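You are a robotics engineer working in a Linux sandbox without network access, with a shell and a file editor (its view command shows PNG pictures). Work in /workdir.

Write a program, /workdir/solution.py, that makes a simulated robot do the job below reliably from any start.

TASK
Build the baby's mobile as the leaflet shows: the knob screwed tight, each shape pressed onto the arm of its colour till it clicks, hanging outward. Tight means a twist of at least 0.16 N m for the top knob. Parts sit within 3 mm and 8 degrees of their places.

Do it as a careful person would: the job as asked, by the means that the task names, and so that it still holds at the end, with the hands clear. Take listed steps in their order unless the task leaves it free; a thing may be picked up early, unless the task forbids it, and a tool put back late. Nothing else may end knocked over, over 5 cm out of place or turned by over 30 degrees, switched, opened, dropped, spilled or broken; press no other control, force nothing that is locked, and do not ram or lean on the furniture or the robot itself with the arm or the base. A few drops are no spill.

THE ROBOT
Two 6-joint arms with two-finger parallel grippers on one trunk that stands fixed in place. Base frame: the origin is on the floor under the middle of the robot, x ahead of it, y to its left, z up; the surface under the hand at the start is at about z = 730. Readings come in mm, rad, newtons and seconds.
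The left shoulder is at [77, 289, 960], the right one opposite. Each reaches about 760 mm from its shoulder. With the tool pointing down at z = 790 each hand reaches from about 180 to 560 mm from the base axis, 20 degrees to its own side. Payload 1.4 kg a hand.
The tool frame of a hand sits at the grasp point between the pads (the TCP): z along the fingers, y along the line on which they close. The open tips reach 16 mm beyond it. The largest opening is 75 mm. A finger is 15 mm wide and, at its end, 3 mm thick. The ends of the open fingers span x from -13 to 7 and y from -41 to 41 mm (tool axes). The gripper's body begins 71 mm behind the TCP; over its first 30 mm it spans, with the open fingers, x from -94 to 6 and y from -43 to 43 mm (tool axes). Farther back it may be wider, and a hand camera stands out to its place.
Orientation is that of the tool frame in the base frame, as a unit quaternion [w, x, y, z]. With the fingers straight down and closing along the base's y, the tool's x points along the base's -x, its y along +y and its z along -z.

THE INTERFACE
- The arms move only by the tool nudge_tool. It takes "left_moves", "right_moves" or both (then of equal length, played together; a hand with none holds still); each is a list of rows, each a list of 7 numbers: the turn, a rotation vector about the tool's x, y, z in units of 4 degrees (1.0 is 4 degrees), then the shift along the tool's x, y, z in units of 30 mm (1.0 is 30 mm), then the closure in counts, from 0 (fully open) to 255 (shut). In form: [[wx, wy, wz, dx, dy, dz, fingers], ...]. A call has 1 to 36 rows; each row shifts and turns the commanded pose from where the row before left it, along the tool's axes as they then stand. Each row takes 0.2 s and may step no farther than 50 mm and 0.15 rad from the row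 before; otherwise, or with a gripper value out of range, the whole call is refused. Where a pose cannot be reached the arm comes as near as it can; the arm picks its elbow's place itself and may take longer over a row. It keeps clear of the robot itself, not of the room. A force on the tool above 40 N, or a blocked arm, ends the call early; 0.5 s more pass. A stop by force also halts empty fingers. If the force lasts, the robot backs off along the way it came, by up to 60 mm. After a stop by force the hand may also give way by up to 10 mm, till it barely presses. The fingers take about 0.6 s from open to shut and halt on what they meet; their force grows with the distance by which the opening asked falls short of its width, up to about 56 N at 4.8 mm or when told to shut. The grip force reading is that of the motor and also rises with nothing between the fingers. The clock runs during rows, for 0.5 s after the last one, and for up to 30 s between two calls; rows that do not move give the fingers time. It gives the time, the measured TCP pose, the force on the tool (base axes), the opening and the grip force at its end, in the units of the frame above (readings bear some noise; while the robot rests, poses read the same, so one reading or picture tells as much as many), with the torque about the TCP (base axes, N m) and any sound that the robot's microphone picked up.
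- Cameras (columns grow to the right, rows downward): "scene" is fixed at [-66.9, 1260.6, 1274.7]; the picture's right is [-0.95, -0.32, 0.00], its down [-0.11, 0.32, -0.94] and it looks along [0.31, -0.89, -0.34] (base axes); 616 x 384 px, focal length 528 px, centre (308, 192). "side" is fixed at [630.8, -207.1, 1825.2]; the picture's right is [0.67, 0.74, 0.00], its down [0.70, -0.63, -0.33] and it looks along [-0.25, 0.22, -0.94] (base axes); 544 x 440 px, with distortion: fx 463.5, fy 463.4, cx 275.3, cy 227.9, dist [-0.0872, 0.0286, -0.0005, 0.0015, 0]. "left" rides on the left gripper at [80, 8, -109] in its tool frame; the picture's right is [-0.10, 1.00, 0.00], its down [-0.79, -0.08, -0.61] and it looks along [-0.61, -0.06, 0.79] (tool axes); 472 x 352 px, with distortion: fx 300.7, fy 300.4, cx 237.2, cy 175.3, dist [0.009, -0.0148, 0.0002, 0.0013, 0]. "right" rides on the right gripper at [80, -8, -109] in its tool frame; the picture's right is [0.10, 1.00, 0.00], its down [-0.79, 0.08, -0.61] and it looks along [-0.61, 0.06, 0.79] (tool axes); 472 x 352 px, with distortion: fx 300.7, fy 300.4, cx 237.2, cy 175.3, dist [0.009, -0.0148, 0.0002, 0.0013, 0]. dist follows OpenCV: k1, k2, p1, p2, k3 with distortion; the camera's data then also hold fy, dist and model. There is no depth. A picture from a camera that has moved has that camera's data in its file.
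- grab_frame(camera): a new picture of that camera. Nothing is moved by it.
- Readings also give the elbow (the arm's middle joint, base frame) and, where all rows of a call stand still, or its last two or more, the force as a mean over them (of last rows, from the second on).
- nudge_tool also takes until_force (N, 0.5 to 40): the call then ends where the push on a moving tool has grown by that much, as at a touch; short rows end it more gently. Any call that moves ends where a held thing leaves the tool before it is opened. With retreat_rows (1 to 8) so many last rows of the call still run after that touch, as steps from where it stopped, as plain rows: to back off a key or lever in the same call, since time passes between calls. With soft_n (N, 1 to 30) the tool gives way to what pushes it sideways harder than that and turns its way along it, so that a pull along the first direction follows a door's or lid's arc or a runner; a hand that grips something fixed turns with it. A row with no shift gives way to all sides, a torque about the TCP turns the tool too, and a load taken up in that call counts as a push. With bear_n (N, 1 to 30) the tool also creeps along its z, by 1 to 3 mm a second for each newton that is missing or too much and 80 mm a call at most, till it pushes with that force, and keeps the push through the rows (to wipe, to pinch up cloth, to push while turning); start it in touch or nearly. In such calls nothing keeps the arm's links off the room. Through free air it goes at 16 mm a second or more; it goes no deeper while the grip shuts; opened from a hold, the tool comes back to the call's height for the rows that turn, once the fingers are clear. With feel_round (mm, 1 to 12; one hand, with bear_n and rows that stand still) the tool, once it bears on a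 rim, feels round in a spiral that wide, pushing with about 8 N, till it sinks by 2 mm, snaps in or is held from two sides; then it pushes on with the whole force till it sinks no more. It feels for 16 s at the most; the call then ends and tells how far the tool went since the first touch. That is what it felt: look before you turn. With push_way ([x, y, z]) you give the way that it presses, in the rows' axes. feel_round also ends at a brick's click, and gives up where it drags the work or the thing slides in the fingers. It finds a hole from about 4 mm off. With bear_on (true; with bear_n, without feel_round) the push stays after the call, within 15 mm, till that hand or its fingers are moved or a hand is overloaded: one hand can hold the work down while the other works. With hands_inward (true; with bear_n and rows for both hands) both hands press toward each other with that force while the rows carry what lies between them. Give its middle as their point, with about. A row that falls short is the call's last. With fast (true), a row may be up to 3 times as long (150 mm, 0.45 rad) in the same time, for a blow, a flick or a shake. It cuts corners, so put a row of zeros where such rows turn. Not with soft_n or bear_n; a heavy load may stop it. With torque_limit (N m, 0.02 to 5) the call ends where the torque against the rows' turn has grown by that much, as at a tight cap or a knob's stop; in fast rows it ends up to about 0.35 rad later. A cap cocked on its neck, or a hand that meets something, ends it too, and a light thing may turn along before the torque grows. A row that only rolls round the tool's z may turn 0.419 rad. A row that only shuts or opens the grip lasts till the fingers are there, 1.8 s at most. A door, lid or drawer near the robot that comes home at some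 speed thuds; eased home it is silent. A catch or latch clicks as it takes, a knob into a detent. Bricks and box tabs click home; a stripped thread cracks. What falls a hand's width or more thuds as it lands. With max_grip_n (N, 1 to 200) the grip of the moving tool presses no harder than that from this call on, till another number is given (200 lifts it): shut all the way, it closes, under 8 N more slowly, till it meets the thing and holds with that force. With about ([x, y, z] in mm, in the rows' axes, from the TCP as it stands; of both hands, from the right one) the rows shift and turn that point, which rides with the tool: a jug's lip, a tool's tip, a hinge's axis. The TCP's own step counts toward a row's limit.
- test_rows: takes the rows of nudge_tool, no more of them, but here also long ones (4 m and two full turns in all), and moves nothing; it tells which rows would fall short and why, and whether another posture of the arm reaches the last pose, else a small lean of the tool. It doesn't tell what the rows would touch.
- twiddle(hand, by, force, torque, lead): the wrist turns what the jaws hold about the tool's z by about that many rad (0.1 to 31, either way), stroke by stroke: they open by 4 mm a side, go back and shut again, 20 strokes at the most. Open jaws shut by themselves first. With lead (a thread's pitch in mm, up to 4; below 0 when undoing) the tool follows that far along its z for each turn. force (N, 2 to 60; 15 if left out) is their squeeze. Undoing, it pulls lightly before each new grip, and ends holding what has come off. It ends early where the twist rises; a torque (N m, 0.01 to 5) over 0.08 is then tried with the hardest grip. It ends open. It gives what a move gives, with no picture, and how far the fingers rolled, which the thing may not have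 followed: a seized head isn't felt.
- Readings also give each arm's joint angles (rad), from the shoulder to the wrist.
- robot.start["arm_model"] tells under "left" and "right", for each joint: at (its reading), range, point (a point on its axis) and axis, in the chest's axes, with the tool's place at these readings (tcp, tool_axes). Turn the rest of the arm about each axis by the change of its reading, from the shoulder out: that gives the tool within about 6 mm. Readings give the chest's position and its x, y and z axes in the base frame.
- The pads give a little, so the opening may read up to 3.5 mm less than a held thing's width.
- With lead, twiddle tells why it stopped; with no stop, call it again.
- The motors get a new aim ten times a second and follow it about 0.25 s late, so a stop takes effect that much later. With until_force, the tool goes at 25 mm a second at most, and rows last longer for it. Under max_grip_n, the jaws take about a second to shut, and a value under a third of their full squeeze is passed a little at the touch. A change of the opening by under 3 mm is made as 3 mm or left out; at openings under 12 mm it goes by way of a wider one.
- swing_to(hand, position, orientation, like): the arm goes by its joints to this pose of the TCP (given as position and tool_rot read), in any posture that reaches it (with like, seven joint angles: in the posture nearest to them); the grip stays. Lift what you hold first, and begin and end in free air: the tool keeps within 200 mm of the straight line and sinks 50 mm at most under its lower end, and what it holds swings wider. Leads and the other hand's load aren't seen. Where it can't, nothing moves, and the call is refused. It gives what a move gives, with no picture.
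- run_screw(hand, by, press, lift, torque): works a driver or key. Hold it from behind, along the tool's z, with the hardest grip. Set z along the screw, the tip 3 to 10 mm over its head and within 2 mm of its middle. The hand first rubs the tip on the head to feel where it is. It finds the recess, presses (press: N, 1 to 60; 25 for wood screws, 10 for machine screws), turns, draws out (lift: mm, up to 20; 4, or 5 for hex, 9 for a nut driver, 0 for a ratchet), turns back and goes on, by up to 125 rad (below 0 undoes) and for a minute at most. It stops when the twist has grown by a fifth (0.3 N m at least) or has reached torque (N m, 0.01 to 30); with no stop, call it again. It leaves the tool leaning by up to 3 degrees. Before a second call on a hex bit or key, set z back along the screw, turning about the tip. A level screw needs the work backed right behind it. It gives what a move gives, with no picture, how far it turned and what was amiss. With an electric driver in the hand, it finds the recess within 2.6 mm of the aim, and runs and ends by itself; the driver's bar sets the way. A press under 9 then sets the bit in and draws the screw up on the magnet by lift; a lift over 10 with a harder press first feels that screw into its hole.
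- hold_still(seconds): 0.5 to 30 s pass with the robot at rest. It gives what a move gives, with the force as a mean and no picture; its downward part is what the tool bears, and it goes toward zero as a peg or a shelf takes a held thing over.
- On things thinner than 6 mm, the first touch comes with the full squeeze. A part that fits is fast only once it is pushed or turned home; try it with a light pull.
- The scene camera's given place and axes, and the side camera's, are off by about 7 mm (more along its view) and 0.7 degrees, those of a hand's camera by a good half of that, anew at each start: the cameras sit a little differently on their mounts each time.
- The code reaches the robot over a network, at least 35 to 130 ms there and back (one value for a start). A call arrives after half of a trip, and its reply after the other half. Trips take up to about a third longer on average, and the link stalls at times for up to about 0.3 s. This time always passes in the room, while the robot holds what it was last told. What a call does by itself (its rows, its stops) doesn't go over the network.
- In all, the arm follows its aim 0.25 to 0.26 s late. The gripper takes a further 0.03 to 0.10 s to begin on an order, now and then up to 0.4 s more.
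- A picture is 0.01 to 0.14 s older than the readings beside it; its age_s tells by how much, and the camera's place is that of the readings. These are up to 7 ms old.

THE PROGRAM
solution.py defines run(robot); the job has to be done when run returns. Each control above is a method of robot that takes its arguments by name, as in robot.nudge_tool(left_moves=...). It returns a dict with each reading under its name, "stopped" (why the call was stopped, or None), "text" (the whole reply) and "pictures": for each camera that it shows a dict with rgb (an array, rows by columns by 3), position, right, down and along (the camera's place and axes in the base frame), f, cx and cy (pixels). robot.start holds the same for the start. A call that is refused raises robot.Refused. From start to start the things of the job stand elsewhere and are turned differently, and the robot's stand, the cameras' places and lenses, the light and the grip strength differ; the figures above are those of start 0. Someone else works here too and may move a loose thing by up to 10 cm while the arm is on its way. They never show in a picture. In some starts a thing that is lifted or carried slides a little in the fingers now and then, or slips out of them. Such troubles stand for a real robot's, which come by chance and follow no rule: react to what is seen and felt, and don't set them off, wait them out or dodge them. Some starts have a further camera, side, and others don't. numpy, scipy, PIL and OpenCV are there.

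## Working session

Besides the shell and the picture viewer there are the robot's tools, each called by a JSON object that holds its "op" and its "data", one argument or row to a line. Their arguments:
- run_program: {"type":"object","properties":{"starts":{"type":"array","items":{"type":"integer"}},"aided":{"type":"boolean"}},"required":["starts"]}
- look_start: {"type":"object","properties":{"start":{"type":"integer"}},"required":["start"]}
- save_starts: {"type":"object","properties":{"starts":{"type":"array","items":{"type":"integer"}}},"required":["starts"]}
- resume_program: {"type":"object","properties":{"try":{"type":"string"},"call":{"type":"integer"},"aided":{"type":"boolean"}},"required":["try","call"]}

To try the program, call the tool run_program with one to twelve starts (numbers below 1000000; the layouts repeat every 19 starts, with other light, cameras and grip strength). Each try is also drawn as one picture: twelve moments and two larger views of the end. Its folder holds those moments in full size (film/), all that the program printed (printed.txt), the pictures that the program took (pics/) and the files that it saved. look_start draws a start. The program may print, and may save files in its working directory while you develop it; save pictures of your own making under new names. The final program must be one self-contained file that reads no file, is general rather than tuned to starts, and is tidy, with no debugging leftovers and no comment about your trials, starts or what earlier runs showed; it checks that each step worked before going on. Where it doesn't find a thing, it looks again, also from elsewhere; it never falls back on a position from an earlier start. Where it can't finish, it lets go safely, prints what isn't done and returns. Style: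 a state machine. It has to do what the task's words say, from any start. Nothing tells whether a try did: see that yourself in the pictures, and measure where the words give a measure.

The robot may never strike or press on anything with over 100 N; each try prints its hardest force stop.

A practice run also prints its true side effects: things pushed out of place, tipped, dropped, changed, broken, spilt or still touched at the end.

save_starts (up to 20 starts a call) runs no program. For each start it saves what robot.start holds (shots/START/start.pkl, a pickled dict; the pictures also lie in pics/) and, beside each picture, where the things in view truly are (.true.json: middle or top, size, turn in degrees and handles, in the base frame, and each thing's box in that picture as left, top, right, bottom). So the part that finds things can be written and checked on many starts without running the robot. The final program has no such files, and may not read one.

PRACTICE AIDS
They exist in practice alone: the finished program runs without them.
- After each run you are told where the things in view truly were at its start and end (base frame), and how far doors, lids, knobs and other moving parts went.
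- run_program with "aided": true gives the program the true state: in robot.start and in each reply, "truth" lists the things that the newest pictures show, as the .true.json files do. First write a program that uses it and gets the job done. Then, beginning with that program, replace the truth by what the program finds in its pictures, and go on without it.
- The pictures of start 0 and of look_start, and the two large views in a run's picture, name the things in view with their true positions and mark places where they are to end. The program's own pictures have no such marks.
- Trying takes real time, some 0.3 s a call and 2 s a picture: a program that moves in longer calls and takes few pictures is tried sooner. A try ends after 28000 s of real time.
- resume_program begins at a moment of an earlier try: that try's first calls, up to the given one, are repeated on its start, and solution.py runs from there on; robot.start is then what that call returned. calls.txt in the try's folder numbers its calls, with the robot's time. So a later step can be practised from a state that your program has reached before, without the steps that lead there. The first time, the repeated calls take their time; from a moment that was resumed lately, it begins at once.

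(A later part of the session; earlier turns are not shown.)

```bash
cd /workdir; cat src/d_est.py src/h_look.py; cat mk.py; cat lg; ls dev
```

```text
# ---------------------------------------------------------------------------------------------------------------------
# What is known: a Kalman filter over the things' poses and the arms' errors

BASE_ERROR = np.diag(np.array([14, 4, 6, 0.3 * DEGREE, 0.5 * DEGREE, 0.3 * DEGREE]) ** 2)
JOINT_ERROR = np.diag((np.array([0.7, 0.9, 1.2, 2.3, 2.3, 2.3]) * DEGREE) ** 2)
SLACK = spread(0.7, 0.7, 0.14, 0.14)
PLAY = spread(0.2, 0.2, 0.05, 0.05)


class World:
    """Each entry of the state has six numbers: a twist on a pose, or an amount for each joint of an arm.

    A thing's pose is kept relative to its parent: None for the room, a side for a hand, or another thing. An arm's
    true pose follows from its readings by the errors of its base, its joints' offsets, their sag under weight and a
    slack that stands for all the rest and is forgotten as the arm moves on.
    """

    def __init__(self):
        errors = [(side, error) for side in SIDES for error in ("base", "offset", "sag", "slack", "camera")]
        self.slot = {key: slice(6 * k, 6 * k + 6) for k, key in enumerate(errors + list(MODELS))}
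        self.cov = np.zeros((6 * len(self.slot),) * 2)
        self.value, self.parent, self.joints, self.opening = {}, {}, {}, {}
        self.clutter, self.best_view, self.balance = [], {}, dict.fromkeys(SIDES, np.ones(3, np.float32))
        self.hints = {name: [] for name in PARTS}  # where a part that isn't known may be
        self.sure = set()  # the parts that have had a close look since they were last moved
        for side in SIDES:
            self.reset((side, "base"), frame((0, 0, -2.5), LEFT * -0.7 * DEGREE), BASE_ERROR)
            self.reset((side, "offset"), np.zeros(6), JOINT_ERROR)
            self.reset((side, "sag"), np.array([0, 0.03, 0.06, 0.5, 1.1, 0]) * DEGREE,
                       np.diag((np.array([0, 0.04, 0.1, 0.4, 0.5, 0]) * DEGREE) ** 2))
            self.reset((side, "slack"), np.eye(4), SLACK)
            self.reset((side, "camera"), camera_mount(side), spread(2.6, 5, 0.3, 0.3))
            self.parent[side, "camera"] = side

    def __contains__(self, name):
        return name in self.parent

    def things(self):
        return [name for name in MODELS if name in self]

    def children(self, parent):
        return [name for name in self.things() if self.parent[name] == parent]

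    def loose(self, name):
        """Whether a part is known to lie or hang about by itself."""
        return name in PARTS and name in self and self.parent[name] is None and not self.children(name)

    def mobile(self):
        """The foot and all that is built on it."""
        return [name for name in self.things() if self.root(name) == "foot"]

    def built_in(self, name):
        return name in self and self.parent[name] in MODELS

    def middle(self, name):
        return carried(self.pose(name), MODELS[name].middle)

    def root(self, name):
        """The thing that this one is built on, or itself."""
        return self.root(self.parent[name]) if self.parent[name] in MODELS else name

    def reset(self, key, value, cov):
        slot = self.slot[key]
        self.value[key] = value
        self.cov[slot], self.cov[:, slot] = 0, 0
        self.cov[slot, slot] = cov

    def add(self, name, parent, pose, cov):
        self.parent[name], self.best_view[name], self.hints[name] = parent, 0, []
        self.sure.discard(name)
        self.reset(name, pose, cov)

    def forget(self, name):
        for child in self.children(name):
            self.forget(child)
        if name in self:
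            self.hints[name] = [np.append(self.pose(name)[:2, 3], BOARD_Z)] * 3
            self.sure.discard(name)
            del self.parent[name]

    def loosen(self, key, cov):
        self.cov[self.slot[key], self.slot[key]] += cov

    def distrust(self, side):
        self.loosen((side, "base"), 0.2 * BASE_ERROR)
        self.loosen((side, "offset"), 0.2 * JOINT_ERROR)

    def read(self, side, joints, opening):
        """Takes in an arm's new readings."""
        travel = norm(joints - self.joints.get(side, joints))
        self.joints[side], self.opening[side] = joints, opening
        if travel > 0.002:
            key, kept = (side, "slack"), np.exp(-travel / 0.7)
            self.value[key] = untwist(kept * twist(self.value[key]))
            self.cov[self.slot[key]] *= kept
            self.cov[:, self.slot[key]] *= kept
            self.loosen(key, (1 - kept ** 2) * SLACK + min(1.0, travel / 0.03) * PLAY)

    def base(self, side):
        return frame(SHOULDERS[side]) @ self.value[side, "base"] @ frame(-SHOULDERS[side])

    def bend(self, side, joints):
        return self.value[side, "offset"] + self.value[side, "sag"] * weight_torques(side, joints)

    def joints_for(self, side, pose):
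        """The readings at which the tool truly has this pose."""
        true = arm_joints(side, inverse(self.base(side)) @ pose @ inverse(self.value[side, "slack"]))
        return true - self.bend(side, true - self.value[side, "offset"])

    def rough_joints(self, side, poses):
        """As joints_for, for an array of poses and to within a degree."""
        return arm_joints(side, inverse(self.base(side)) @ poses) - self.bend(side, self.joints[side])

    def chain(self, side, joints):
        """Where the joints and the tool truly are at these readings."""
        base = self.base(side)
        points, axes, tool = arm_chain(side, joints + self.bend(side, joints))
        return carried(base, points), axes @ base[:3, :3].T, base @ tool @ self.value[side, "slack"]

    def pose(self, key):
        if key is None:
            return np.eye(4)
        if key in SIDES:
            return self.chain(key, self.joints[key])[2]
        return self.pose(self.parent[key]) @ self.value[key]

    def relative(self, viewer, key):
        return inverse(self.pose(viewer)) @ self.pose(key)

    def slope(self, key):
        """How the pose of a thing, a tool or a camera changes with the state, as a twist in its own frame."""
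        slope = np.zeros((6, len(self.cov)))
        if key in SIDES:
            points, axes, tool = self.chain(key, self.joints[key])
            by_joint = adjoint(inverse(tool)) @ np.hstack([np.cross(points, axes), axes]).T
            slope[:, self.slot[key, "base"]] = adjoint(inverse(tool) @ self.base(key) @ frame(SHOULDERS[key]))
            slope[:, self.slot[key, "offset"]] = by_joint
            slope[:, self.slot[key, "sag"]] = by_joint * weight_torques(key, self.joints[key])
            slope[:, self.slot[key, "slack"]] = np.eye(6)
        elif key is not None:
            slope = adjoint(inverse(self.value[key])) @ self.slope(self.parent[key])
            slope[:, self.slot[key]] = np.eye(6)
        return slope

    def relative_slope(self, viewer, key):
        return self.slope(key) - adjoint(self.relative(key, viewer)) @ self.slope(viewer)

    def doubt(self, viewer, key):
        """The covariance of one pose as seen from another."""
        slope = self.relative_slope(viewer, key)
        return slope @ self.cov @ slope.T

    def attach(self, name, parent, cov):
        """From now on the thing moves with another parent; cov tells how far it may have shifted in the change."""
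        slope, pose, slot = self.relative_slope(parent, name), self.relative(parent, name), self.slot[name]
        self.cov[slot] = slope @ self.cov
        self.cov[:, slot] = self.cov @ slope.T
        self.parent[name], self.value[name] = parent, pose
        self.sure.discard(name)
        self.loosen(name, cov)

    def observe(self, viewer, key, pose, information, gradient=np.zeros(6)):
        """Takes in a measurement of one pose as seen from another: the Hessian and gradient of its cost near pose."""
        before, change = dict(self.value), np.zeros(len(self.cov))
        for _ in range(3):
            slope = self.relative_slope(viewer, key)
            reach = self.cov @ slope.T
            gain = reach @ np.linalg.inv(np.eye(6) + information @ slope @ reach)
            change = -gain @ (gradient + information @ (between(pose, self.relative(viewer, key)) - slope @ change))
            for entry, value in before.items():
                step = change[self.slot[entry]]
                self.value[entry] = value + step if value.ndim == 1 else value @ untwist(step)
        self.cov -= gain @ information @ reach.T
        self.cov = (self.cov + self.cov.T) / 2

    def rest(self, name):
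        """Takes in that a thing stands level on the ground."""
        pose = self.pose(name)
        level = turned(pose, swing(pose[:3, 2], UP))
        level[2, 3] = self.ground(pose[:3, 3])
        self.observe(None, name, level, np.linalg.inv(spread(1000, 0.3, 0.15, 1000)))

    def ground(self, points):
        """The height of the board or the table under each point."""
        if "board" not in self:
            return np.full(points.shape[:-1], BOARD_Z)
        on_board = (np.abs(carried(inverse(self.value["board"]), points)[..., :2]) < BOARD_HALF).all(-1)
        return np.where(on_board, BOARD_Z, TABLE_Z)


# ---------------------------------------------------------------------------------------------------------------------
# Looking round

# Where the left hand's camera stands and what it looks at; the right hand's views are the mirror image.
OVERVIEW = (250, 300, 1130), (470, 300)
VIEWS = [((300, 200, 1080), (450, 30)), ((390, 230, 1040), (620, 150)), ((380, 380, 1050), (570, 470)),
         ((300, 390, 1060), (330, 430)), ((300, 250, 1060), (320, 210))]


def view_joints(world, side, eye, target):
    """The readings at which a hand's camera stands at the eye and has the target in the middle of its view."""
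    eye, target = (np.array(point) * (1, SIDES[side], 1) for point in (eye, (*target, BOARD_Z)))
    along = unit(target - eye)
    right = unit(np.cross(UP, target - SHOULDERS[side]))
    right = unit(right - along * (right @ along))
    camera = frame(eye, np.stack([right, np.cross(along, right), along], 1)) @ spin(AHEAD, -10)
    return np.clip(world.joints_for(side, camera @ inverse(world.value[side, "camera"])), LOWEST + 0.05, HIGHEST - 0.05)


def find_board(world, sights):
    """Puts the board over the felt that the pictures show, with its posts at the end where they fit best."""
    points = np.concatenate([sight.felt() for sight in sights])
    if len(points) < 500:
        return False
    corners = cv2.boxPoints(cv2.minAreaRect(points[:, :2].astype(np.float32))).astype(float)
    length = max(corners[1] - corners[0], corners[2] - corners[1], key=norm)
    best = 0, None
    for way in (length, -length):
        pose = frame((*corners.mean(0), BOARD_Z), UP * np.arctan2(way[1], way[0]))
        world.add("board", None, pose, spread(30, 0.01, 0.01, 3))
        matches = [sight.compare("board") for sight in sights]
        best = max(best, (sum(match.support * match.length for match in matches if convincing(match)), pose),
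                   key=lambda entry: entry[0])
    world.forget("board")
    if best[1] is not None:
        world.add("board", None, best[1], spread(30, 0.01, 0.01, 3))
    return "board" in world


def find_leaflet(world, sights):
    """Puts the leaflet where the pictures are white on it and not white round it."""
    def sheet(ys, zs):
        return carried(LEAFLET_LEAN, np.array([(0, y, z) for y in ys for z in zs], float))

    inside = sheet((-203, -190, -100, 0, 100, 190, 203), (6, 30, 90, 160))
    outside = np.concatenate([sheet((-230, -217, 217, 230), (6, 30, 90, 160)), sheet(range(-200, 201, 100), (-8, -20))])
    best, scatter = np.array([680.0, 0, 0]), np.array([70, 150, 8 * DEGREE])
    for _ in range(6):
        tries = best + scatter * RANDOM.standard_normal((700, 3))
        poses = np.array([frame((x, y, TABLE_Z), UP * yaw) for x, y, yaw in tries])
        on, off = (points @ poses[:, :3, :3].transpose(0, 2, 1) + poses[:, None, :3, 3] for points in (inside, outside))
        score = sum(sight.whiteness(on).sum(1) - (sight.whiteness(off) > 0).sum(1) for sight in sights)
        best, scatter = tries[np.argsort(score)[-4:]].mean(0), scatter / 2
    if score.max() > 25:
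        world.add("leaflet", None, frame((*best[:2], TABLE_Z), UP * best[2]), spread(3, 0.5, 0.5, 1))
#!/usr/bin/env python3
"""mk.py [-r RUN CALL]... [exp.py] : builds a development solution.py"""
import sys,glob,pickle,base64
a=sys.argv[1:];s=''.join(open(f).read().rstrip('\n')+'\n\n\n' for f in sorted(glob.glob('src/[a-z]_*.py')))+open('dev/wrap.py').read()
while a and a[0]=='-r':
    run=glob.glob(f'runs/{a[1]}')[0];c=pickle.load(open(run+'/cks.pkl','rb'));n=int(a[2]);n=max(k for k in c if k<=n);a=a[3:]
    s+=f'RESUME.append(({n},{base64.b64encode(c[n])!r}))\n';print('resume',run,n)
for f in a: s+=open(f).read()
open('solution.py','w').write(s);compile(s,'solution.py','exec')
#!/bin/bash
# lg RUN [from-pattern] [width]
cut -c1-${3:-170} /workdir/runs/$1*/log.txt | grep -v 'look#' | sed 's/np.float64//g; s/array//g; s/  */ /g' | sed -n "/${2:-.}/,\$p"
004_start13.cam
004_start18.cam
004_start3.cam
b1.pkl
b1.py
b2.py
base0.py
base1.py
c1.py
c2.py
c3.py
cal0.py
cal1.py
cal2.py
colours.pkl
d1.py
dbg.py
e2.py
e3.py
e4.py
e5.py
g1.py
g2.py
g3.pkl
g3.py
g4.py
geo.py
k5.py
km.pkl
km.py
km2.py
km3.py
m1.py
map.py
p1.py
p2.py
p3.py
p4.py
p5.py
p6.py
plib.py
r.sh
replay.py
servo.py
sh.py
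sh1.pkl
sh1.py
sh2.pkl
sh2.py
show.py
st.py
st2.py
surveys.txt
sv2.py
t1.py
t10.py
t11.py
t12.py
t2.py
t3.py
t4.py
t5.py
t6.py
t7.py
t8.py
t9.py
trace.py
two.sh
worlds
wrap.py
x1.py
x2.py
x3.py
x4.py
xlib.py
```

```bash
cd /workdir; cat src/e_vis.py
```

```text
# ---------------------------------------------------------------------------------------------------------------------
# Seeing

# Hue in degrees, saturation and least brightness of each colour; a later entry overrides an earlier one.
PALETTE = [("green", (63, 148), (0.12, 1), 0.04), ("wood", (21, 55), (0.28, 1), 0.25), ("white", (20, 89), (0, 0.28), 0.3),
           ("white", (-15, 345), (0, 0.12), 0.45), ("pink", (-15, 19), (0.15, 1), 0.2), ("red", (-15, 20), (0.6, 1), 0.12),
           ("orange", (20, 29), (0.46, 1), 0.3), ("orange", (20, 34.5), (0.7, 1), 0.22), ("yellow", (43.5, 62), (0.7, 1), 0.27),
           ("yellow", (43.5, 60), (0.45, 1), 0.6), ("teal", (149, 186), (0.26, 1), 0.08), ("blue", (186, 235), (0.16, 1), 0.08),
           ("purple", (250, 345), (0.15, 1), 0.08)]
FELT = np.array([52, 71, 42])  # its colour once a camera is balanced
LAST_ROW = 262  # farther down, a hand's camera sees little but its own gripper
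SWELL = 0.3  # pixels
CLOSE, ODDNESS = 400.0, 0.3
WOBBLE = adjoint(shift(z=15)) @ spread(0.15, 0.1, 0.7, 1.0) @ adjoint(shift(z=15)).T  # of the mast in its socket
RANDOM = np.random.default_rng(1)

Outline = namedtuple("Outline", "points round normals outer colours lengths share")
Match = namedtuple("Match", "pose information gradient support filled clean surprise length share")


class Picture:
    """A picture without its lens's distortion, with a colour's number for each pixel."""

    def __init__(self, shot, balance):
        self.focal = np.array([shot["f"], shot.get("fy", shot["f"])])
        self.centre = np.array([shot["cx"], shot["cy"]]) - 0.5
        lens = np.array([[self.focal[0], 0, self.centre[0]], [0, self.focal[1], self.centre[1]], [0, 0, 1]])
        rgb = np.asarray(shot["rgb"], np.float32) / 255
        maps = cv2.initUndistortRectifyMap(lens, np.array(shot.get("dist", [0.0] * 5)), None, lens, rgb.shape[1::-1],
                                           cv2.CV_32FC1)
        self.rgb = cv2.remap(rgb, *maps, cv2.INTER_CUBIC, borderMode=cv2.BORDER_REPLICATE).clip(0, 1) * balance
        self.light = 255 * self.rgb
        self.size = np.array([rgb.shape[1], LAST_ROW])
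        hue, saturation, value = cv2.split(cv2.cvtColor(cv2.GaussianBlur(self.rgb, (0, 0), 0.7), cv2.COLOR_RGB2HSV))
        hue = (hue + 15) % 360 - 15
        self.vivid = (saturation > 0.68) & (value > 0.2) & (hue > 32)
        self.labels = np.zeros(hue.shape, np.uint8)
        for colour, (hue0, hue1), (saturation0, saturation1), least in PALETTE:
            fits = (hue >= hue0) & (hue < hue1) & (saturation >= saturation0) & (saturation <= saturation1)
            self.labels[fits & (value > least)] = COLOURS.index(colour)
        self.blurs = {}

    def pixels(self, points):
        return points[..., :2] / np.maximum(points[..., 2:], 1e-3) * self.focal + self.centre

    def rays(self, pixels):
        flat = (np.atleast_2d(pixels) - self.centre) / self.focal
        return np.column_stack([flat, np.ones(len(flat))])

    def shows(self, pixels, border=3):
        return ((pixels > border) & (pixels < self.size - 1 - border)).all(-1)

    def share_of(self, colours, pixels, blur):
        """How much there is of each colour round the pixel that goes with it; pixels is (tries, colours, 2)."""
        shares = np.zeros(pixels.shape[:2], np.float32)
        for colour in np.unique(colours):
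            if (colour, blur) not in self.blurs:
                self.blurs[colour, blur] = cv2.GaussianBlur((self.labels == colour).astype(np.float32), (0, 0), blur)
            at = np.ascontiguousarray(pixels[:, colours == colour], np.float32)
            shares[:, colours == colour] = cv2.remap(self.blurs[colour, blur], at, None, cv2.INTER_LINEAR,
                                                     borderMode=cv2.BORDER_REPLICATE)
        return shares

    def project(self, outline, pose):
        """The outline's pixels, and how they move with a twist of the pose."""
        seen = carried(pose, outline.points)
        by_point = np.concatenate([np.tile(np.eye(2), (len(seen), 1, 1)), -(seen[:, :2] / seen[:, 2:])[:, :, None]], 2)
        by_shift = by_point * (self.focal / seen[:, 2:])[:, :, None] @ pose[:3, :3]
        slopes = np.concatenate([by_shift, np.cross(outline.points[:, None], by_shift)], 2)
        slopes[outline.round, :, 5] = 0
        return self.pixels(seen), slopes

    def outline(self, model, pose, screens):
        """The samples of the model's edges that show in the picture; screens are meshes that may hide them."""
        seen = carried(pose, model.points)
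        facing = np.einsum("nki,ni->nk", model.normals[model.sides], inverse(pose)[:3, 3] - model.points) > 0
        outer = facing[:, 0] != facing[:, 1]
        keep = np.flatnonzero((outer | (model.sharp & facing[:, 0])) & (seen[:, 2] > 15))
        keep = keep[first_hit(seen[keep, :2] / seen[keep, 2:], carried(pose, model.verts), model.faces) > seen[keep, 2] - 0.3]
        whole = max(1, outer[keep].sum())
        keep = keep[self.shows(self.pixels(seen[keep]))]
        for screen in screens:
            keep = keep[first_hit(seen[keep, :2] / seen[keep, 2:], *screen) > seen[keep, 2] - 1.0]
        along = self.pixels(seen[keep] + model.steps[keep] @ pose[:3, :3].T) - self.pixels(seen[keep])
        lengths = norm(along, axis=1) + 1e-9
        normals = along[:, ::-1] * (1, -1) / lengths[:, None] * np.where(facing[keep, 0], -1, 1)[:, None]
        colours = model.colours[np.where(facing[keep, 0], model.sides[keep, 0], model.sides[keep, 1])]
        return Outline(model.points[keep], model.round[keep], normals, outer[keep], colours, np.minimum(lengths, 6),
                       outer[keep].sum() / whole)

    def edges(self, outline, pixels, reach):
        """For each sample, how far along its normal the likeliest edge lies, and that edge's contrast."""
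        steps = np.arange(-np.ceil(2.5 * reach + 3), np.ceil(2.5 * reach + 3) + 0.1, 0.5)
        at = (pixels[:, None] + outline.normals[:, None] * steps[:, None]).astype(np.float32)
        aside = (0.8 * outline.normals[:, None, ::-1] * (1, -1)).astype(np.float32)
        profile = sum(cv2.remap(self.light, at + k * aside, None, cv2.INTER_CUBIC, borderMode=cv2.BORDER_REPLICATE)
                      for k in (-1, 0, 1)) / 3
        contrast = norm(profile[:, 4:] - profile[:, 2:-2], axis=2)[:, :-2]
        contrast = np.pad(contrast, ((0, 0), (3, 3)))
        own = self.share_of(outline.colours, at.transpose(1, 0, 2), 0.6).T
        agreement = (0.3 + np.roll(own, 3, 1)) * (1.3 - np.roll(own, -3, 1))
        peaks = (contrast > np.roll(contrast, 1, 1)) & (contrast >= np.roll(contrast, -1, 1))
        score = peaks * np.sqrt(contrast) * np.exp(-0.5 * (steps / (1.3 * reach)) ** 2)
        best = (score * np.where(outline.outer[:, None], agreement, 1))[:, 4:-4].argmax(1) + 4
        before, top, after = (contrast[np.arange(len(best)), best + k] for k in (-1, 0, 1))
        offset = steps[best] + (0.25 * (before - after) / np.minimum(before - 2 * top + after, -1e-6)).clip(-0.5, 0.5)
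        return offset, top * peaks[np.arange(len(best)), best]

    def search(self, model, pose, cov, screens):
        """Brings the model's silhouette roughly over the patch of its colours, within what cov allows."""
        guess, stiffness, reach = pose, np.linalg.inv(cov), None
        for blur in (16, 8, 4, 4, 2, 2):
            outline = self.outline(model, guess, screens)
            pick = np.flatnonzero(outline.outer)
            pick = pick[::len(pick) // 70 + 1]
            if len(pick) < 6:
                break
            pixels, slopes = (part[pick] for part in self.project(outline, guess))
            motion = np.einsum("nki,nkj->ij", slopes, slopes) / (2 * len(pick))
            if np.trace(motion @ cov) < (0.8 * blur) ** 2:
                continue
            scatter = 1.7 * cov if reach is None else np.linalg.inv(stiffness + motion / reach ** 2)
            tries = RANDOM.standard_normal((500, 6)) @ np.linalg.cholesky(scatter).T * RANDOM.uniform(0.2, 1.2, (500, 1))
            tries[0] = 0
            at, step = pixels + np.einsum("nki,ti->tnk", slopes, tries), outline.normals[pick] * blur
            colours = outline.colours[pick]
            score = (self.share_of(colours, at - step, blur) - self.share_of(colours, at + step, blur)).mean(1)
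            away = tries + between(pose, guess)
            score = 30 * score / max(score.max(), 0.02) - 0.5 * np.einsum("ti,ij,tj->t", away, stiffness, away)
            guess, reach = guess @ untwist(tries[np.argsort(score)[-4:]].mean(0)), 0.8 * blur
        return guess

    def match(self, model, pose, cov, screens):
        """Fits the model's edges to the picture's, from a pose with this covariance. None if too little of it shows."""
        cov = cov + spread(0.02, 0.02, 0.01, 0.01)
        guess, stiffness = self.search(model, pose, cov, screens), np.linalg.inv(cov)
        for reach in (2.5, 1.8, 1.2, 0.9, 0.8):
            if reach in (2.5, 1.2):
                outline = self.outline(model, guess, screens)
                if outline.lengths[outline.outer].sum() < 30:
                    return None
            pixels, slopes = self.project(outline, guess)
            offset, contrast = self.edges(outline, pixels, reach)
            slopes = np.einsum("nk,nki->ni", outline.normals, slopes)
            trust = outline.lengths * np.clip((contrast - 2.5) / 12, 0, 1) * np.where(outline.outer, 1, 0.5 / reach)
            trust /= 0.35 ** 2 * max(6, trust.sum() / 35)
            away, step, swell = between(pose, guess), np.zeros(6), 0.0
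            for scale in (1.0, 0.6, 0.45):
                weights = trust / (1 + ((offset - slopes @ step - swell * outline.outer) / (scale * reach)) ** 2)
                # Blur swells or shrinks the whole silhouette alike, which must not be taken for a change of distance.
                swelling = weights * outline.outer / (weights @ outline.outer + 1 / SWELL ** 2)
                weighted = slopes * weights[:, None] - np.outer(swelling, (weights * outline.outer) @ slopes)
                information = weighted.T @ slopes
                step = np.linalg.solve(information + stiffness, weighted.T @ offset - stiffness @ away)
                swell = swelling @ (offset - slopes @ step)
            guess, offset = guess @ untwist(step), offset - slopes @ step
        counted = outline.lengths * outline.outer * (outline.colours != COLOURS.index("steel"))
        inside, outside = self.share_of(outline.colours, pixels + np.multiply.outer((-1.8, 2.5), outline.normals), 0.6)
        support, filled, clean = (counted @ value / max(counted.sum(), 1) for value in
                                  ((np.abs(offset) < 0.9) & (contrast > 4), inside > 0.35, outside < 0.5))
        away = between(pose, guess)
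        return Match(guess, information, -weighted.T @ offset, support, filled, clean,
                     away @ stiffness @ away, counted.sum(), outline.share)

    def slip(self, model, pose, screens):
        """A twist along the model's slide with which its few telling edges fit clearly better, or None."""
        outline, slide = self.outline(model, pose, screens), np.array(model.slide, float)
        motion = self.project(outline, pose)[1] @ slide
        weights = outline.lengths * (np.sum(motion * outline.normals, 1) / (norm(motion, axis=1) + 1e-9)) ** 2
        telling = weights > 0.25 * outline.lengths
        if weights[telling].sum() < 8:
            return None
        parts = np.linspace(-1, 1, 121)
        at = np.array([self.pixels(carried(pose @ untwist(part * slide), outline.points[telling])) for part in parts])
        normals, colours = outline.normals[telling], outline.colours[telling]
        inner, outer = (cv2.remap(self.light, (at + k * normals).astype(np.float32), None, cv2.INTER_LINEAR,
                                  borderMode=cv2.BORDER_REPLICATE) for k in (-0.8, 0.8))
        parted = self.share_of(colours, at - 1.8 * normals, 0.6) * (1 - self.share_of(colours, at + 2.2 * normals, 0.6))
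        evidence = np.clip((norm(inner - outer, axis=2) - 4) / 30, 0, 1) * np.where(outline.outer[telling], 0.4 + parted, 0.5)
        score = (evidence * self.shows(at)) @ weights[telling]
        best = score.argmax()
        clearly = score[best] > 1.5 * score[57:64].max() + 3 and score[best] > 0.35 * weights[telling].sum()
        return parts[best] * slide if clearly else None


def convincing(match, least=0.6):
    return (match is not None and match.surprise < 30 and match.support >= least
            and 2 * match.support + match.filled >= 3 * least and match.filled >= least - 0.35)


def merit(match):
    return 2 * match.support + match.filled + match.clean - 0.005 * match.surprise


def lies_oddly(name, pose):
    """Whether a loose part is turned otherwise than it would be laid out."""
    if name in SHAPES:
        return pose[2, 0] ** 2 < 0.7 and pose[2, 2] < 0.9
    return {"mast": abs(pose[2, 2]) > 0.3, "disc": abs(pose[2, 2]) < 0.9}.get(name, pose[2, 2] < 0.9)


def rest_doubt(world, name, pose):
    """How sure the height and tilt are of a thing that has been found to lie at about this pose."""
    model, to_board = MODELS[name], inverse(world.pose("board")) @ pose
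    inside = (BOARD_HALF - np.abs(carried(to_board, np.vstack([model.mass_centre, model.shell]))[:, :2])).min(1)
    level = inside[0] > 12 or inside.max() < -8
    if name in SHAPES or not level:
        return spread(40, 5, 10, 0.5 if name == "knob" else 30, pose[2, :3])
    return spread(40, 0.5, 0.5, 0.5 if name == "knob" and abs(pose[2, 2]) > 0.9 else 30, pose[2, :3])


class Sight:
    """One picture of a hand's camera, and what it tells the world."""

    def __init__(self, world, side, shot):
        self.world, self.side, self.camera, self.picture = world, side, (side, "camera"), Picture(shot, world.balance[side])
        self.matches, self.missed, self.view = {}, {}, inverse(world.pose(self.camera))
        self.fingers = self.cover(side, self.gripper(side), self.gripper(side).faces)

    def gripper(self, side):
        return gripper_model(round(2 * self.world.opening[side]) / 2)

    def screens(self, name, pose):
        """The meshes, in the camera's frame, of all that may stand before a thing at this pose."""
        centre, radius = carried(pose, MODELS[name].middle), MODELS[name].radius
        others = [(other, MODELS[other]) for other in self.world.things() if other != name]
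        screens, view = [], inverse(self.world.pose(self.camera))
        for other, model in others + [(side, self.gripper(side)) for side in SIDES]:
            place = view @ self.world.pose(other)
            middle = carried(place, model.middle)
            angles = [np.arcsin(r / norm(c)) if r < norm(c) else np.pi for c, r in ((centre, radius), (middle, model.radius))]
            if np.arccos(np.clip(unit(centre) @ unit(middle), -1, 1)) < sum(angles) + 0.05:
                screens.append((carried(place, model.verts), model.faces))
< truncated lines 234-271 >
...ean(self.picture.shows(self.picture.pixels(points)) & (points[:, 2] < 750))

    def compare(self, name, extra=0):
        pose = self.world.relative(self.camera, name)
        return self.picture.match(MODELS[name], pose, self.world.doubt(self.camera, name) + extra, self.screens(name, pose))

    def recapture(self, name, key, cov):
        """Seeks a thing near its place, supposing that an entry of the world's state has shifted as cov says."""
        slope = self.world.relative_slope(self.camera, name)[:, self.world.slot[key]]
        match = self.compare(name, slope @ cov @ slope.T)
        if not convincing(match, 0.7) or match.surprise > 16:
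            return False
        self.world.loosen(key, cov)
        if self.world.loose(key):
            self.world.sure.discard(key)
        self.take(name, match)
        return True

    def suspects(self, name):
        """What may have shifted if a thing isn't quite at its place, and how far; the mildest first."""
        world = self.world
        root = world.root(name)
        holder, up = world.parent[root], world.pose(root)[2, :3]
        if holder in SIDES:
            arm = [((holder, "slack"), spread(2, 2, 0.3, 0.3))] if holder != self.side else []
            return arm + [(root, spread(1.5, 1.5, 2.5, 2.5)), (root, spread(5, 5, 12, 12))]
        if root == name and not world.children(name):
            return [(name, spread(8, 3, 8, 15, up))]
        wobble = [("mast", WOBBLE)] if name != root and root == "foot" else []
        own = [(name, spread(1.5, 3, 3, 6))] if name != root else []
        return wobble + [(root, spread(2, 0.3, 0.4, 2, up))] + own + [(root, spread(8, 0.5, 0.7, 12, up))]

    def realign(self):
        """Seeks the board supposing that less is known of the arm's errors than the world holds."""
        trial = copy.deepcopy(self.world)
        trial.distrust(self.side)
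        pose = trial.relative(self.camera, "board")
        match = self.picture.match(MODELS["board"], pose, trial.doubt(self.camera, "board"), self.screens("board", pose))
        if convincing(match, 0.72) and match.length > 250:
            self.world.distrust(self.side)
            self.take("board", match)

    def on_plane(self, pixels, z):
        camera = self.world.pose(self.camera)
        rays = self.picture.rays(pixels) @ camera[:3, :3].T
        return camera[:3, 3] + rays * ((z - camera[2, 3]) / np.minimum(rays[:, 2], -1e-3))[:, None]

    def cover(self, key, model, faces):
        """The pixels that these faces of a model cover."""
        mask = np.zeros(self.picture.labels.shape, np.uint8)
        corners = carried(self.world.relative(self.camera, key), model.verts)[faces]
        for triangle in self.picture.pixels(corners[corners[:, :, 2].min(1) > 25]).round().astype(np.int32):
            cv2.fillConvexPoly(mask, triangle, 1)
        return mask > 0

    def patches(self, colour, but=None):
        """The patches of a colour that no known thing but one accounts for: pixels, middle and area of each."""
        mask = (self.picture.labels == colour) & ~self.fingers
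        for name in self.world.things():
            model = MODELS[name]
            if name != but and colour in model.colours and mask.any() and self.in_view(name) > 0:
                mask &= ~self.cover(name, model, model.faces[model.colours == colour])
        mask = cv2.morphologyEx(mask[:LAST_ROW].astype(np.uint8), cv2.MORPH_OPEN, np.ones((3, 3), np.uint8))
        count, numbers, stats, centres = cv2.connectedComponentsWithStats(mask)
        for k in np.flatnonzero(stats[1:, cv2.CC_STAT_AREA] >= 60) + 1:
            middle = self.on_plane(centres[k], BOARD_Z + 8)[0]
            depth = carried(inverse(self.world.pose(self.camera)), middle)[2]
            if depth < 640 and 150 < middle[0] < 860 and abs(middle[1]) < 800:
                area = stats[k, cv2.CC_STAT_AREA] * (depth / self.picture.focal[0]) ** 2
                yield np.argwhere(numbers == k)[:, ::-1], middle, area

    def guesses(self, name, patch):
        """Resting poses in which the thing would cover this patch, the best first: score, oddness and pose of each."""
        model, view = MODELS[name], inverse(self.world.pose(self.camera))
        cloud, colours = model.cloud[:220], model.colours[model.cloud_faces[:220]]
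        own = colours == model.main_colour
        anchor, spots = cloud[own].mean(0), patch[::len(patch) // 50 + 1]
        near = 1 + 2 * np.sqrt(len(patch) / own.sum())
        posts = carried(self.world.pose("board"), np.array([(x, y, POST_HEIGHT + 1) for x, y in POSTS]))
        tries = []
        for rest in model.rests():
            height = carried(rest, anchor)[2]
            ground = self.world.ground(self.on_plane(patch.mean(0), BOARD_Z + height))[0]
            middle = self.on_plane(patch.mean(0), ground + height)[0]
            lying = frame(-anchor @ rest[:3, :3].T, rest[:3, :3])
            yaws = range(0, model.yaw_period if abs(rest[2, 2]) > 0.99 else 360, 10)
            tries.append((lies_oddly(name, rest), [frame(middle) @ spin(UP, yaw) @ lying for yaw in yaws]))
        if name in SHAPES:
            middle = self.on_plane(patch.mean(0), posts[0, 2] + anchor[2])[0]
            tries += [(False, [frame(post) @ spin(UP, yaw) @ spin(LEFT, 5) for yaw in range(0, 360, 10)])
                      for post in posts if norm((post - middle)[:2]) < 55]
        found = []
        for odd, poses in tries:
            pixels = np.array([self.picture.pixels(carried(view @ pose, cloud)) for pose in poses])
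            columns, rows = np.clip(pixels, 0, self.picture.size - 1).astype(int).transpose(2, 0, 1)
            shown = self.picture.shows(pixels) & ~self.fingers[rows, columns]
            inside = np.sum(self.picture.share_of(colours, pixels, 1) * shown, 1) / (0.7 * shown.sum(1) + 0.3 * len(cloud))
            gaps = np.array([cKDTree(each[own]).query(spots)[0] for each in pixels])
            score = inside * np.exp(-(gaps / near) ** 2).mean(1)
            peaks = np.flatnonzero((score >= np.roll(score, 1)) & (score >= np.roll(score, -1)))
            found += [(score[k] - 0.03 * odd, odd, poses[k]) for k in peaks[np.argsort(-score[peaks])[:2]]]
        return sorted(found, key=lambda guess: -guess[0])

    def find(self, name, to_beat=0.0):
        """Seeks a loose part anywhere in the picture, and enters it in the world if it is there.

        That it lies in an odd way, or far off the board, is believed only from close by.
        """
        model, view, best = MODELS[name], inverse(self.world.pose(self.camera)), None
        least, most = PATCH_AREAS[kind(name)]
        for patch, middle, area in self.patches(model.main_colour, name):
            if 0.3 * least < area < most and name not in self.world:
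                self.world.hints[name].append(middle)
            close = norm(carried(view, middle)) < CLOSE
            guesses = self.guesses(name, patch) if least < area < most and (close or off_edge(self.world, middle) > -140) else []
            guesses = [guess for guess in guesses if close or not guess[1]]
            for score, odd, pose in guesses[:5]:
                if score < max(0.3, 0.75 * guesses[0][0]):
                    break
                cov = spread(4, 7, 10 if name in SHAPES else 4, 12 if model.yaw_period < 360 else 8, pose[2, :3])
                match = self.picture.match(model, view @ pose, cov, self.screens(name, view @ pose))
                if convincing(match, 0.78) and match.share > 0.6 and match.clean > 0.6:
                    if merit(match) - ODDNESS * odd > to_beat:
                        to_beat, best = merit(match) - ODDNESS * odd, (pose, match)
        if best is not None:
            pose, match = best
            self.world.add(name, None, pose, rest_doubt(self.world, name, pose))
            self.take(name, match)
            better = self.unslip(name, match)
            if better is not match:
                self.take(name, better)
        return best is not None

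    def blobs(self, mask, least):
        """The pixels of each large patch of a mask, the largest first."""
        mask = cv2.morphologyEx((mask & ~self.fingers)[:LAST_ROW].astype(np.uint8), cv2.MORPH_OPEN, np.ones((3, 3), np.uint8))
        count, numbers, stats, _ = cv2.connectedComponentsWithStats(mask)
        sizes = stats[1:, cv2.CC_STAT_AREA]
        return [np.argwhere(numbers == k + 1)[:, ::-1] for k in np.argsort(-sizes) if sizes[k] >= least]

    def felt(self):
        """Points of the board's felt."""
        blobs = self.blobs(self.picture.labels == COLOURS.index("green"), 1500)
        points = self.on_plane(np.concatenate(blobs + [np.zeros((0, 2))])[::5], BOARD_Z)
        return points[(points[:, 0] > 120) & (points[:, 0] < 800) & (np.abs(points[:, 1]) < 800)]

    def whiteness(self, points):
        """For points of the room: 1 where the picture is white, -1 where it has another colour, 0 where it can't tell."""
        pixels = self.picture.pixels(carried(self.view, points))
        columns, rows = np.moveaxis(np.clip(pixels, 0, self.picture.size - 1).astype(int), -1, 0)
        told = self.picture.shows(pixels) & ~self.fingers[rows, columns]
        return told * np.where(self.picture.labels[rows, columns] == COLOURS.index("white"), 1, -1)

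    def note_clutter(self):
        """Takes each large vivid patch beside the board for a heap that the arms have to keep off."""
        for blob in self.blobs(self.picture.vivid, 1200):
            points = self.on_plane(blob, TABLE_Z + 45)
            (x, y), radius = cv2.minEnclosingCircle(points[:, :2].astype(np.float32))
            centre = np.array([x, y, TABLE_Z])
            known = any(norm(centre - other) < 60 for other in self.world.clutter)
            if 60 < radius < 190 and x > 300 and self.world.ground(centre) == TABLE_Z and not known:
                self.world.clutter.append(centre)

    def follow(self, name):
        """Refines a known thing's pose, and seeks it again if it has moved. Notes it as missed if it ought to show."""
        world, match = self.world, self.compare(name) if self.in_view(name) > 0.08 else None
        if match is None:
            return
        loose = world.loose(name)
        if convincing(match):
            doubtful = loose and match.support < 0.85 and match.share > 0.7 and match.length > 0.8 * world.best_view[name]
            if not (doubtful and self.find(name, merit(match) + 0.15)):
                self.take(name, match if world.children(name) else self.unslip(name, match))
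        elif name == "board":
            self.realign()
        elif name in PARTS and match.share > 0.25 and match.length > 70:
            if not (loose and self.find(name)) and not any(self.recapture(name, *each) for each in self.suspects(name)):
                self.missed[name] = match

    def review(self):
        """Becomes sure of the loose parts that show well from close by, once no other way of lying fits them better."""
        for name in [name for name in self.matches if self.world.loose(name) and name not in self.world.sure]:
            if norm(carried(self.view, self.world.middle(name))) < CLOSE and self.matches[name].share > 0.7:
                self.find(name, merit(self.matches[name]) + 0.08 - ODDNESS * lies_oddly(name, self.world.pose(name)))
                if self.matches[name].support > 0.72:
                    self.world.sure.add(name)
        fitting, missing = self.mobile_fit()
        if self.world.built_in("mast") and "mast" in self.matches and fitting > 4 * missing + 300:
            self.world.sure.add("foot")

    def find_yaw(self):
        """Seeks the mobile all round its axis by the colours of its arms. Tells whether they show."""
        world, turns, arms = self.world, np.arange(0, 360, 2), [arm for arm in ARMS if self.world.built_in(arm)]
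        if not arms:
            return False
        points = np.concatenate([carried(world.relative("foot", arm), MODELS[arm].cloud[:150]) for arm in arms])
        colours = np.concatenate([MODELS[arm].colours[MODELS[arm].cloud_faces[:150]] for arm in arms])
        foot, bars = world.relative(self.camera, "foot"), colours != COLOURS.index("wood")
        pixels = np.array([self.picture.pixels(carried(foot @ spin(UP, -turn), points[bars])) for turn in turns])
        score = np.sum(self.picture.share_of(colours[bars], pixels, 3) * self.picture.shows(pixels), 1)
        if score.max() < 8:
            return False
        turn = 0 if score[0] > 0.93 * score.max() else turns[score.argmax()]
        world.value["foot"] = world.value["foot"] @ spin(UP, -turn)
        world.loosen("foot", spread(5, 0, 0, 3) if turn else spread(0.5, 0, 0, 1))
        return True

    def follow_all(self, names):
        """Follows these things, the board and the surest first."""
        for name in sorted(names, key=lambda name: (name != "board", np.trace(self.world.doubt(self.camera, name)))):
            self.follow(name)

    def mobile_fit(self):
        """The lengths of the mobile's outline that fit the picture, and that don't."""
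        return [sum(notes[name].length for name in self.world.mobile() if name in notes) for notes in (self.matches, self.missed)]

    def regain(self):
        """Seeks the mobile anew, with its mast upright. If that fails, the world stays as it was, but isn't sure of it."""
        world, names = self.world, self.world.mobile()
        before = copy.deepcopy((world.__dict__, self.matches, self.missed))
        world.reset("mast", turned(world.value["mast"], swing(world.value["mast"][:3, 2], UP)), 9 * WOBBLE)
        world.value["mast"][:3, 3] = 0, 0, BOSS_TOP - SOCKET_DEPTH
        if "foot" not in self.matches:
            self.find("foot")
        self.find_yaw()
        for name in names:
            self.matches.pop(name, None), self.missed.pop(name, None)
        self.follow_all(names)
        fitting, missing = self.mobile_fit()
        log('regain', fitting, missing)
        if fitting < 3 * missing + 150:
            world.__dict__, self.matches, self.missed = before
        world.sure.discard("foot")

    def study(self):
        """Follows all known things, and seeks the parts that aren't known."""
        world = self.world
        self.follow_all(world.things())
        for name, match in self.missed.items():
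            if world.loose(name) and match.filled < 0.35 and match.support < 0.6 and match.share > 0.45:
                world.forget(name)
        fitting, missing = self.mobile_fit()
        if world.built_in("mast") and missing > 0.7 * fitting + 100:
            self.regain()
        self.view = inverse(world.pose(self.camera))
        for name in PARTS:
            if name not in world:
                self.find(name)


# The least and the most that each kind of part shows of its main colour, in square mm.
PATCH_AREAS = {"foot": (6000, 24000), "mast": (1500, 9000), "disc": (350, 3600), "arm": (500, 3600), "knob": (300, 1500),
               "shape": (250, 4500)}
```

```bash
cd /workdir; cat dev/wrap.py dev/x3.py dev/show.py dev/p3.py; ./lg 039 'pick (star)' | head -5;  ./lg 039 | tail -32
```

```text
# ======================================================= development wrapper (not part of the final program)
import base64, io, pickle, time, zlib, traceback, enum
np.set_printoptions(precision=2, suppress=True, linewidth=200)
TRUE={'foot':'weighted foot','mast':'mobile mast','disc':'hub disc','knob':'top knob','board':'green project board','leaflet':'baby mobile leaflet'}
TRUE.update({n:n.replace('/',' and ') for n in ARMS});TRUE.update({n:f'{c} hanging {n}' for n,c in SHAPES.items()})
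class _P(pickle.Pickler):
    def persistent_id(self,o):
        if isinstance(o,type) and globals().get(o.__name__) is o: return ('cls',o.__name__)
        if isinstance(o,enum.Enum): return ('enum',type(o).__name__,o.name)
        if isinstance(o,Dev): return ('robot',)
        return None
class _U(pickle.Unpickler):
    def persistent_load(self,p):
        return globals()[p[1]] if p[0]=='cls' else globals()[p[1]][p[2]] if p[0]=='enum' else globals().get('DEV')
def dumps(o):
    f=io.BytesIO();_P(f,4).dump(o);return zlib.compress(f.getvalue(),1)
def loads(b): return _U(io.BytesIO(zlib.decompress(b))).load()
def mstr(m): return 'None' if m is None else 's%.2f f%.2f c%.2f x%.0f L%.0f sh%.2f'%m[3:9]
class Dev:
    def __init__(self,robot,n=0):
        self.r,self.n,self.start,self.Refused=robot,n,robot.start,robot.Refused
        self.lines=[];self.pics=open('pics.pkl','wb');self.calls=[];self.truth={};self.t0=time.time();self.clock=0;self.job=None
    def __getattr__(self,name):
        f=getattr(self.r,name)
        def call(**kw):
            self.n+=1
            try: o=f(**kw)
            except self.Refused as e:
                log('REFUSED',name,e);raise
            self.clock=o.get('clock',self.clock)
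            for t in o.get('truth') or []: self.truth[t['name']]=t
            self.calls.append((self.n,name,kw,{k:v for k,v in o.items() if k!='pictures'}))
            extra=[l for l in o.get('text','').split('\n') if not l.startswith(('left','right','clock','chest','truth','stops so far'))]
            extra+=[f'{k}: {o[k]}' for k in o if k.startswith(('left ','right ')) and 'allow a turn' not in k]
            if name!='grab_frame' and any(extra): log('  ',name,' | '.join(extra)[:400])
            return o
        return call
def log(*a):
    DEV.lines.append(f'[{DEV.n} {DEV.clock:.0f}s] '+' '.join(str(x) for x in a))
def say(*a):
    log(*a);_print(DEV.lines[-1])
_print=print
def errors(w,names=None):
    T=DEV.truth
    if TRUE['board'] not in T or 'board' not in w: return ''
    B=T[TRUE['board']];G=frame((*B['centre'][:2],739),UP*B['yaw']*DEGREE)@inverse(w.pose('board'))
    return '; '.join(f"{n} {(carried(G@w.pose(n),MODELS[n].middle)-T[TRUE[n]]['centre']).round().astype(int)}" for n in names or w.things() if n in w and TRUE[n] in T and n!='board')
_sight_init=Sight.__init__
def _init(self,world,side,shot):
    self.number=DEV.n
    pickle.dump((DEV.n,side,dumps(world),{k:v for k,v in shot.items() if k!='rgb'},cv2.imencode('.png',np.asarray(shot['rgb']))[1],dict(DEV.truth)),DEV.pics);DEV.pics.flush()
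    _sight_init(self,world,side,shot)
_study=Sight.study
def _st(self,*a,**k):
    had=set(self.world.things());t=time.process_time();_study(self,*a,**k);now=set(self.world.things())
    log(f'look#{self.number}',self.side,'%.1fs'%(time.process_time()-t),' '.join(f"{n.split('/')[0]}:{m.support:.2f}/{m.surprise:.0f}" for n,m in self.matches.items()),
        *[f'| MISS {n} {mstr(m)}' for n,m in self.missed.items()],*[f'| FOUND {n}' for n in now-had],*[f'| FORGOT {n}' for n in had-now])
def full(n):
    t=DEV.truth.get(TRUE[n]);return t and (n[:6],[int(x) for x in t['centre']],t['yaw'],t['tilt'])
def run(robot):
    global DEV,print
    print=say
    Sight.__init__=_init;Sight.study=_st
    DEV=Dev(robot);cks={}
    try:
        if RESUME and robot.start['clock']>1:
            js=[(n,loads(base64.b64decode(b))) for n,b in RESUME]
            DEV.n,job=min(js,key=lambda e:sum(norm(np.array(e[1].cell.reply[s+'_position'])-robot.start.get(s+'_position',0)) for s in SIDES)+abs(e[1].cell.reply['clock']-robot.start['clock'])/20)
            job.cell.clicked=False;job.cell.take(robot.start)
        else: job=Job(DEV)
        DEV.job=job
        if 'prelude' in globals(): prelude(job)
        if 'experiment' in globals() and RESUME and not EXP_AT: experiment(job)
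        else:
          while job.state is not None:
            if EXP_AT and EXP_AT(job):
                if 'experiment' in globals(): experiment(job)
                break
            log('==',job.state.name,job.part,'real %.0f cpu %.0f'%(time.time()-DEV.t0,time.process_time()),*([] if job.state.name not in ('PICK','LAY') else [job.plan.side,'cost %.1f w %.0f'%(job.plan.cost,job.plan.width),'seat' if job.plan.goal.seat else job.plan.goal.pose[:2,3].round(),'lean %.0f/%.0f'%tuple(np.degrees(np.arccos(-(T@job.plan.grasp)[2,2])) for T in (job.world.pose(job.part),job.plan.goal.pose))]))
            job.step();cks[DEV.n]=dumps(job);open('log.txt','w').write('\n'.join(DEV.lines)+'\n')
            if sum(job.setbacks.values())>STOP_AFTER: break
        cks[DEV.n]=dumps(job)
        log(errors(job.world))
    except Exception as e:
        say(traceback.format_exc()[-900:])
        try: cks[DEV.n]=dumps(job)
        except Exception: pass
    finally:
        _print('calls',DEV.n,'clock %.0f'%DEV.clock,'real %.0f'%(time.time()-DEV.t0),'cpu %.0f'%time.process_time())
        open('log.txt','w').write('\n'.join(DEV.lines)+'\n');pickle.dump(cks,open('cks.pkl','wb'));pickle.dump(DEV.calls,open('calls.pkl','wb'));DEV.pics.close()
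RESUME=[]
EXP_AT=None
STOP_AFTER=4
def prelude(j):
    j.cell.clicked=False;j.setbacks.clear();j.sought=None;j.world.sure.add('foot')
    if j.state==State.PICK: j.state=State.CHOOSE
STOP_AFTER=1
# show.py RUN cols scale "n1,n2" [crop] [raw|lab] : pictures with the outlines after study
P=pics_of(sys.argv[1]);cols=int(sys.argv[2]);sc=float(sys.argv[3]);ns=list(P) if sys.argv[4]=='all' else [int(x) for x in sys.argv[4].split(',')]
crop=eval(sys.argv[5]) if len(sys.argv)>5 else None;mode=sys.argv[6] if len(sys.argv)>6 else ''
ims=[]
for n in ns:
    s=sight_of(P[min(k for k in P if k>=n)])
    if 'board' in s.world and mode!='raw' and mode!='pre': s.study()
    c=crop
    if isinstance(crop,tuple) and isinstance(crop[0],str):
        u=s.picture.pixels(carried(s.world.relative(s.camera,crop[0]),np.array(crop[2] if len(crop)>2 else MODELS[crop[0]].middle,float)));u=np.clip(u,crop[1],np.array([472,282])-crop[1]).round();c=(*(u-crop[1]),*(u+crop[1]))
    im=overlay(s,sc,crop=c,dots=mode!='raw');cv2.putText(im,f'{n} {s.side}',(4,14),0,.5,(255,255,255),1);ims.append(im)
    if mode=='lab': ims.append(cv2.resize(PAL[s.picture.labels[:282]],None,fx=sc,fy=sc,interpolation=0))
    if mode=='both': ims.append(overlay(s,sc,crop=c,dots=False))
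mont(ims,'v/a.png',cols)
exec(open('dev/plib.py').read())
from collections import defaultdict
c=spread(1,1,1,1)
def do(w,n,p,out,t):
    s=w.pose(n);lean=lambda T:np.degrees(np.arccos(-(T@p.grasp)[2,2]))
    out.append(f"{n[:4]}{'' if p.goal.seat else '>(%.0f,%.0f)'%tuple(p.goal.pose[:2,3])}:{p.side[0]}{p.cost:.1f}/{lean(s):.0f}/{lean(p.goal.pose):.0f}"+('' if time.time()-t<8 else f'[{time.time()-t:.0f}s]'))
    if p.goal.seat: w.add(n,p.goal.seat.parent,p.goal.seat.pose if n!='knob' else shift(z=STACK_TOP),c)
    else: w.add(n,None,p.goal.pose,c)
def move(w,n,site,goals_of,out):
    for hop in range(3):
        t=time.time();goals=goals_of();p=Planner(w,n).plan(goals,site)
        if p is None: out.append(f'{n[:6]}:FAIL');return False
        do(w,n,p,out,t)
        if p.goal.seat is not None or n=='foot' or not goals: return True
for L in map(int,sys.argv[1:]):
    w=world_of(L);site=choose_site(w);out=[]
    for n in PARTS[1:]:
        if n in w and crowding(w,n,site)>0: move(w,n,site,lambda:[],out)
    move(w,'foot',site,lambda:[Place(frame(site)@spin(UP,30*k)) for k in range(12)],out)
    for n in PARTS[1:7]:
        if n not in w or not move(w,n,site,lambda:goals_of(w,n),out):
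            if n not in w: out.append(n[:4]+':?')
            s=seats_of(w,n)[0];w.add(n,s.parent,s.pose,c)
    out.append('\n    ')
    for _ in range(14):
        left=[n for n in SHAPES if n in w and w.parent[n] is None]
        if not left: break
        t=time.time();r=plan_shapes(w,left,defaultdict(list))
        if r is None: out.append(f'FAIL{left}');break
        if r[0]: out.append(f'T{r[0]}');w.value['foot']=w.value['foot']@spin(UP,-r[0])
        do(w,r[1],r[2],out,t)
    print(L,site[:2],' '.join(out),flush=True)
[1078 1823s] pick (star): the fingers don't get round it
[1078 1823s] leaflet [-22 -3 1]; foot [0 1 0]; mast [ 0 1 -1]; disc [ 0 -8 -2]; knob [0 1 0]; yellow/blue arm [ 0 1 -1]; pink/teal arm [-1 1 -1]; orange/purple arm 
[1029 1712s] fit [-0.42 -1.49 -0.36 1.08 -2.43 0.17] 1.00 [0.36 1.8 8.83] mast [315.67 48.07] [-0.02 1.38]
[1030 1716s] press 16 False ('foot', [312, 49, 760], -90.0, 0) ('mast', [311, 54, 856], 91.0, 3)
[1032 1716s] fit [-0.39 -1.51 -0.38 0.3 -2.08 0.96] 1.00 [-0.05 -0.01 11.95] mast [315.87 47.67] [-0.13 2.71]
[1033 1720s] nudge_tool heard: snap
[1033 1720s] press 19 True ('foot', [312, 49, 760], -90.0, 0) ('mast', [311, 55, 857], 91.0, 4)
[1035 1720s] fit [ 0.01 -1.68 -1.3 -0.52 -0.17 0.74] 0.99 [ 1.09 0.05 16.39] mast [315.76 47.36] [0.01 3.69]
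[1038 1725s] fit [-0.23 -0.13 -0.09 -0.99 -0.11 0.77] 1.05 [ 1.46 0.35 10.93] mast [315.41 46.76] [0.09 4.57]
[1041 1731s] fit [-0.42 -0.34 -0.37 -0.7 0.02 0.79] 1.08 [2.19 3.75 0.49] mast [314.14 48.38] [ 1.33 -0.66]
[1041 1731s] == RELEASE moon real 1226 cpu 107
[1046 1736s] seated [ 0.16 0. 0.83 -0.62 0.1 0.96] [1.76 0.08]
[1046 1736s] == CHOOSE moon real 1234 cpu 108
[1046 1736s] == TURN knob real 1248 cpu 121
[1051 1765s] vantage [ 0.25 -0.3 1.84 1.19 0.82 0.06]
[1055 1774s] settle [0.56 0.66 0.74]
[1056 1776s] knob grip 28.6 35.3
[1057 1782s] nudge_tool stopped in row 25 (left hand): the held thing left the tool; the commanded pose is now the measured one
[1057 1782s] turn (knob): the left hand was stopped: stopped in row 25 (left hand): the held thing left the tool; the commanded pose is now the measured one
[1057 1782s] == RECOVER knob real 1289 cpu 123
[1062 1788s] regain 2168.8701443701784 0
[1062 1788s] == CHOOSE knob real 1302 cpu 125
[1062 1788s] == LOCATE foot real 1302 cpu 125
[1066 1798s] == CHOOSE foot real 1309 cpu 126
[1066 1798s] == PICK star real 1313 cpu 130 right cost 2.0 w 18 [ 424. -125.] lean 6/12
[1072 1814s] settle [-0.65 2.24 0.36]
[1073 1816s] settle [-0.36 1.85 -0.37]
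[1074 1819s] settle [2.48 2.18 1.72]
[1075 1820s] near grasp [-2.42 1.55 -2.3 ]
[1076 1821s] near grasp [0.74 0.37 1.92]
[1077 1822s] near grasp [-2.83 0.14 -0.55]
[1078 1823s] at grasp [3.44 0.5 2.91] [ 6.2 0.8 -1.3]
[1078 1823s] pick (star): the fingers don't get round it
[1078 1823s] leaflet [-22 -3 1]; foot [0 1 0]; mast [ 0 1 -1]; disc [ 0 -8 -2]; knob [0 1 0]; yellow/blue arm [ 0 1 -1]; pink/teal arm [-1 1 -1]; orange/purple arm 
```

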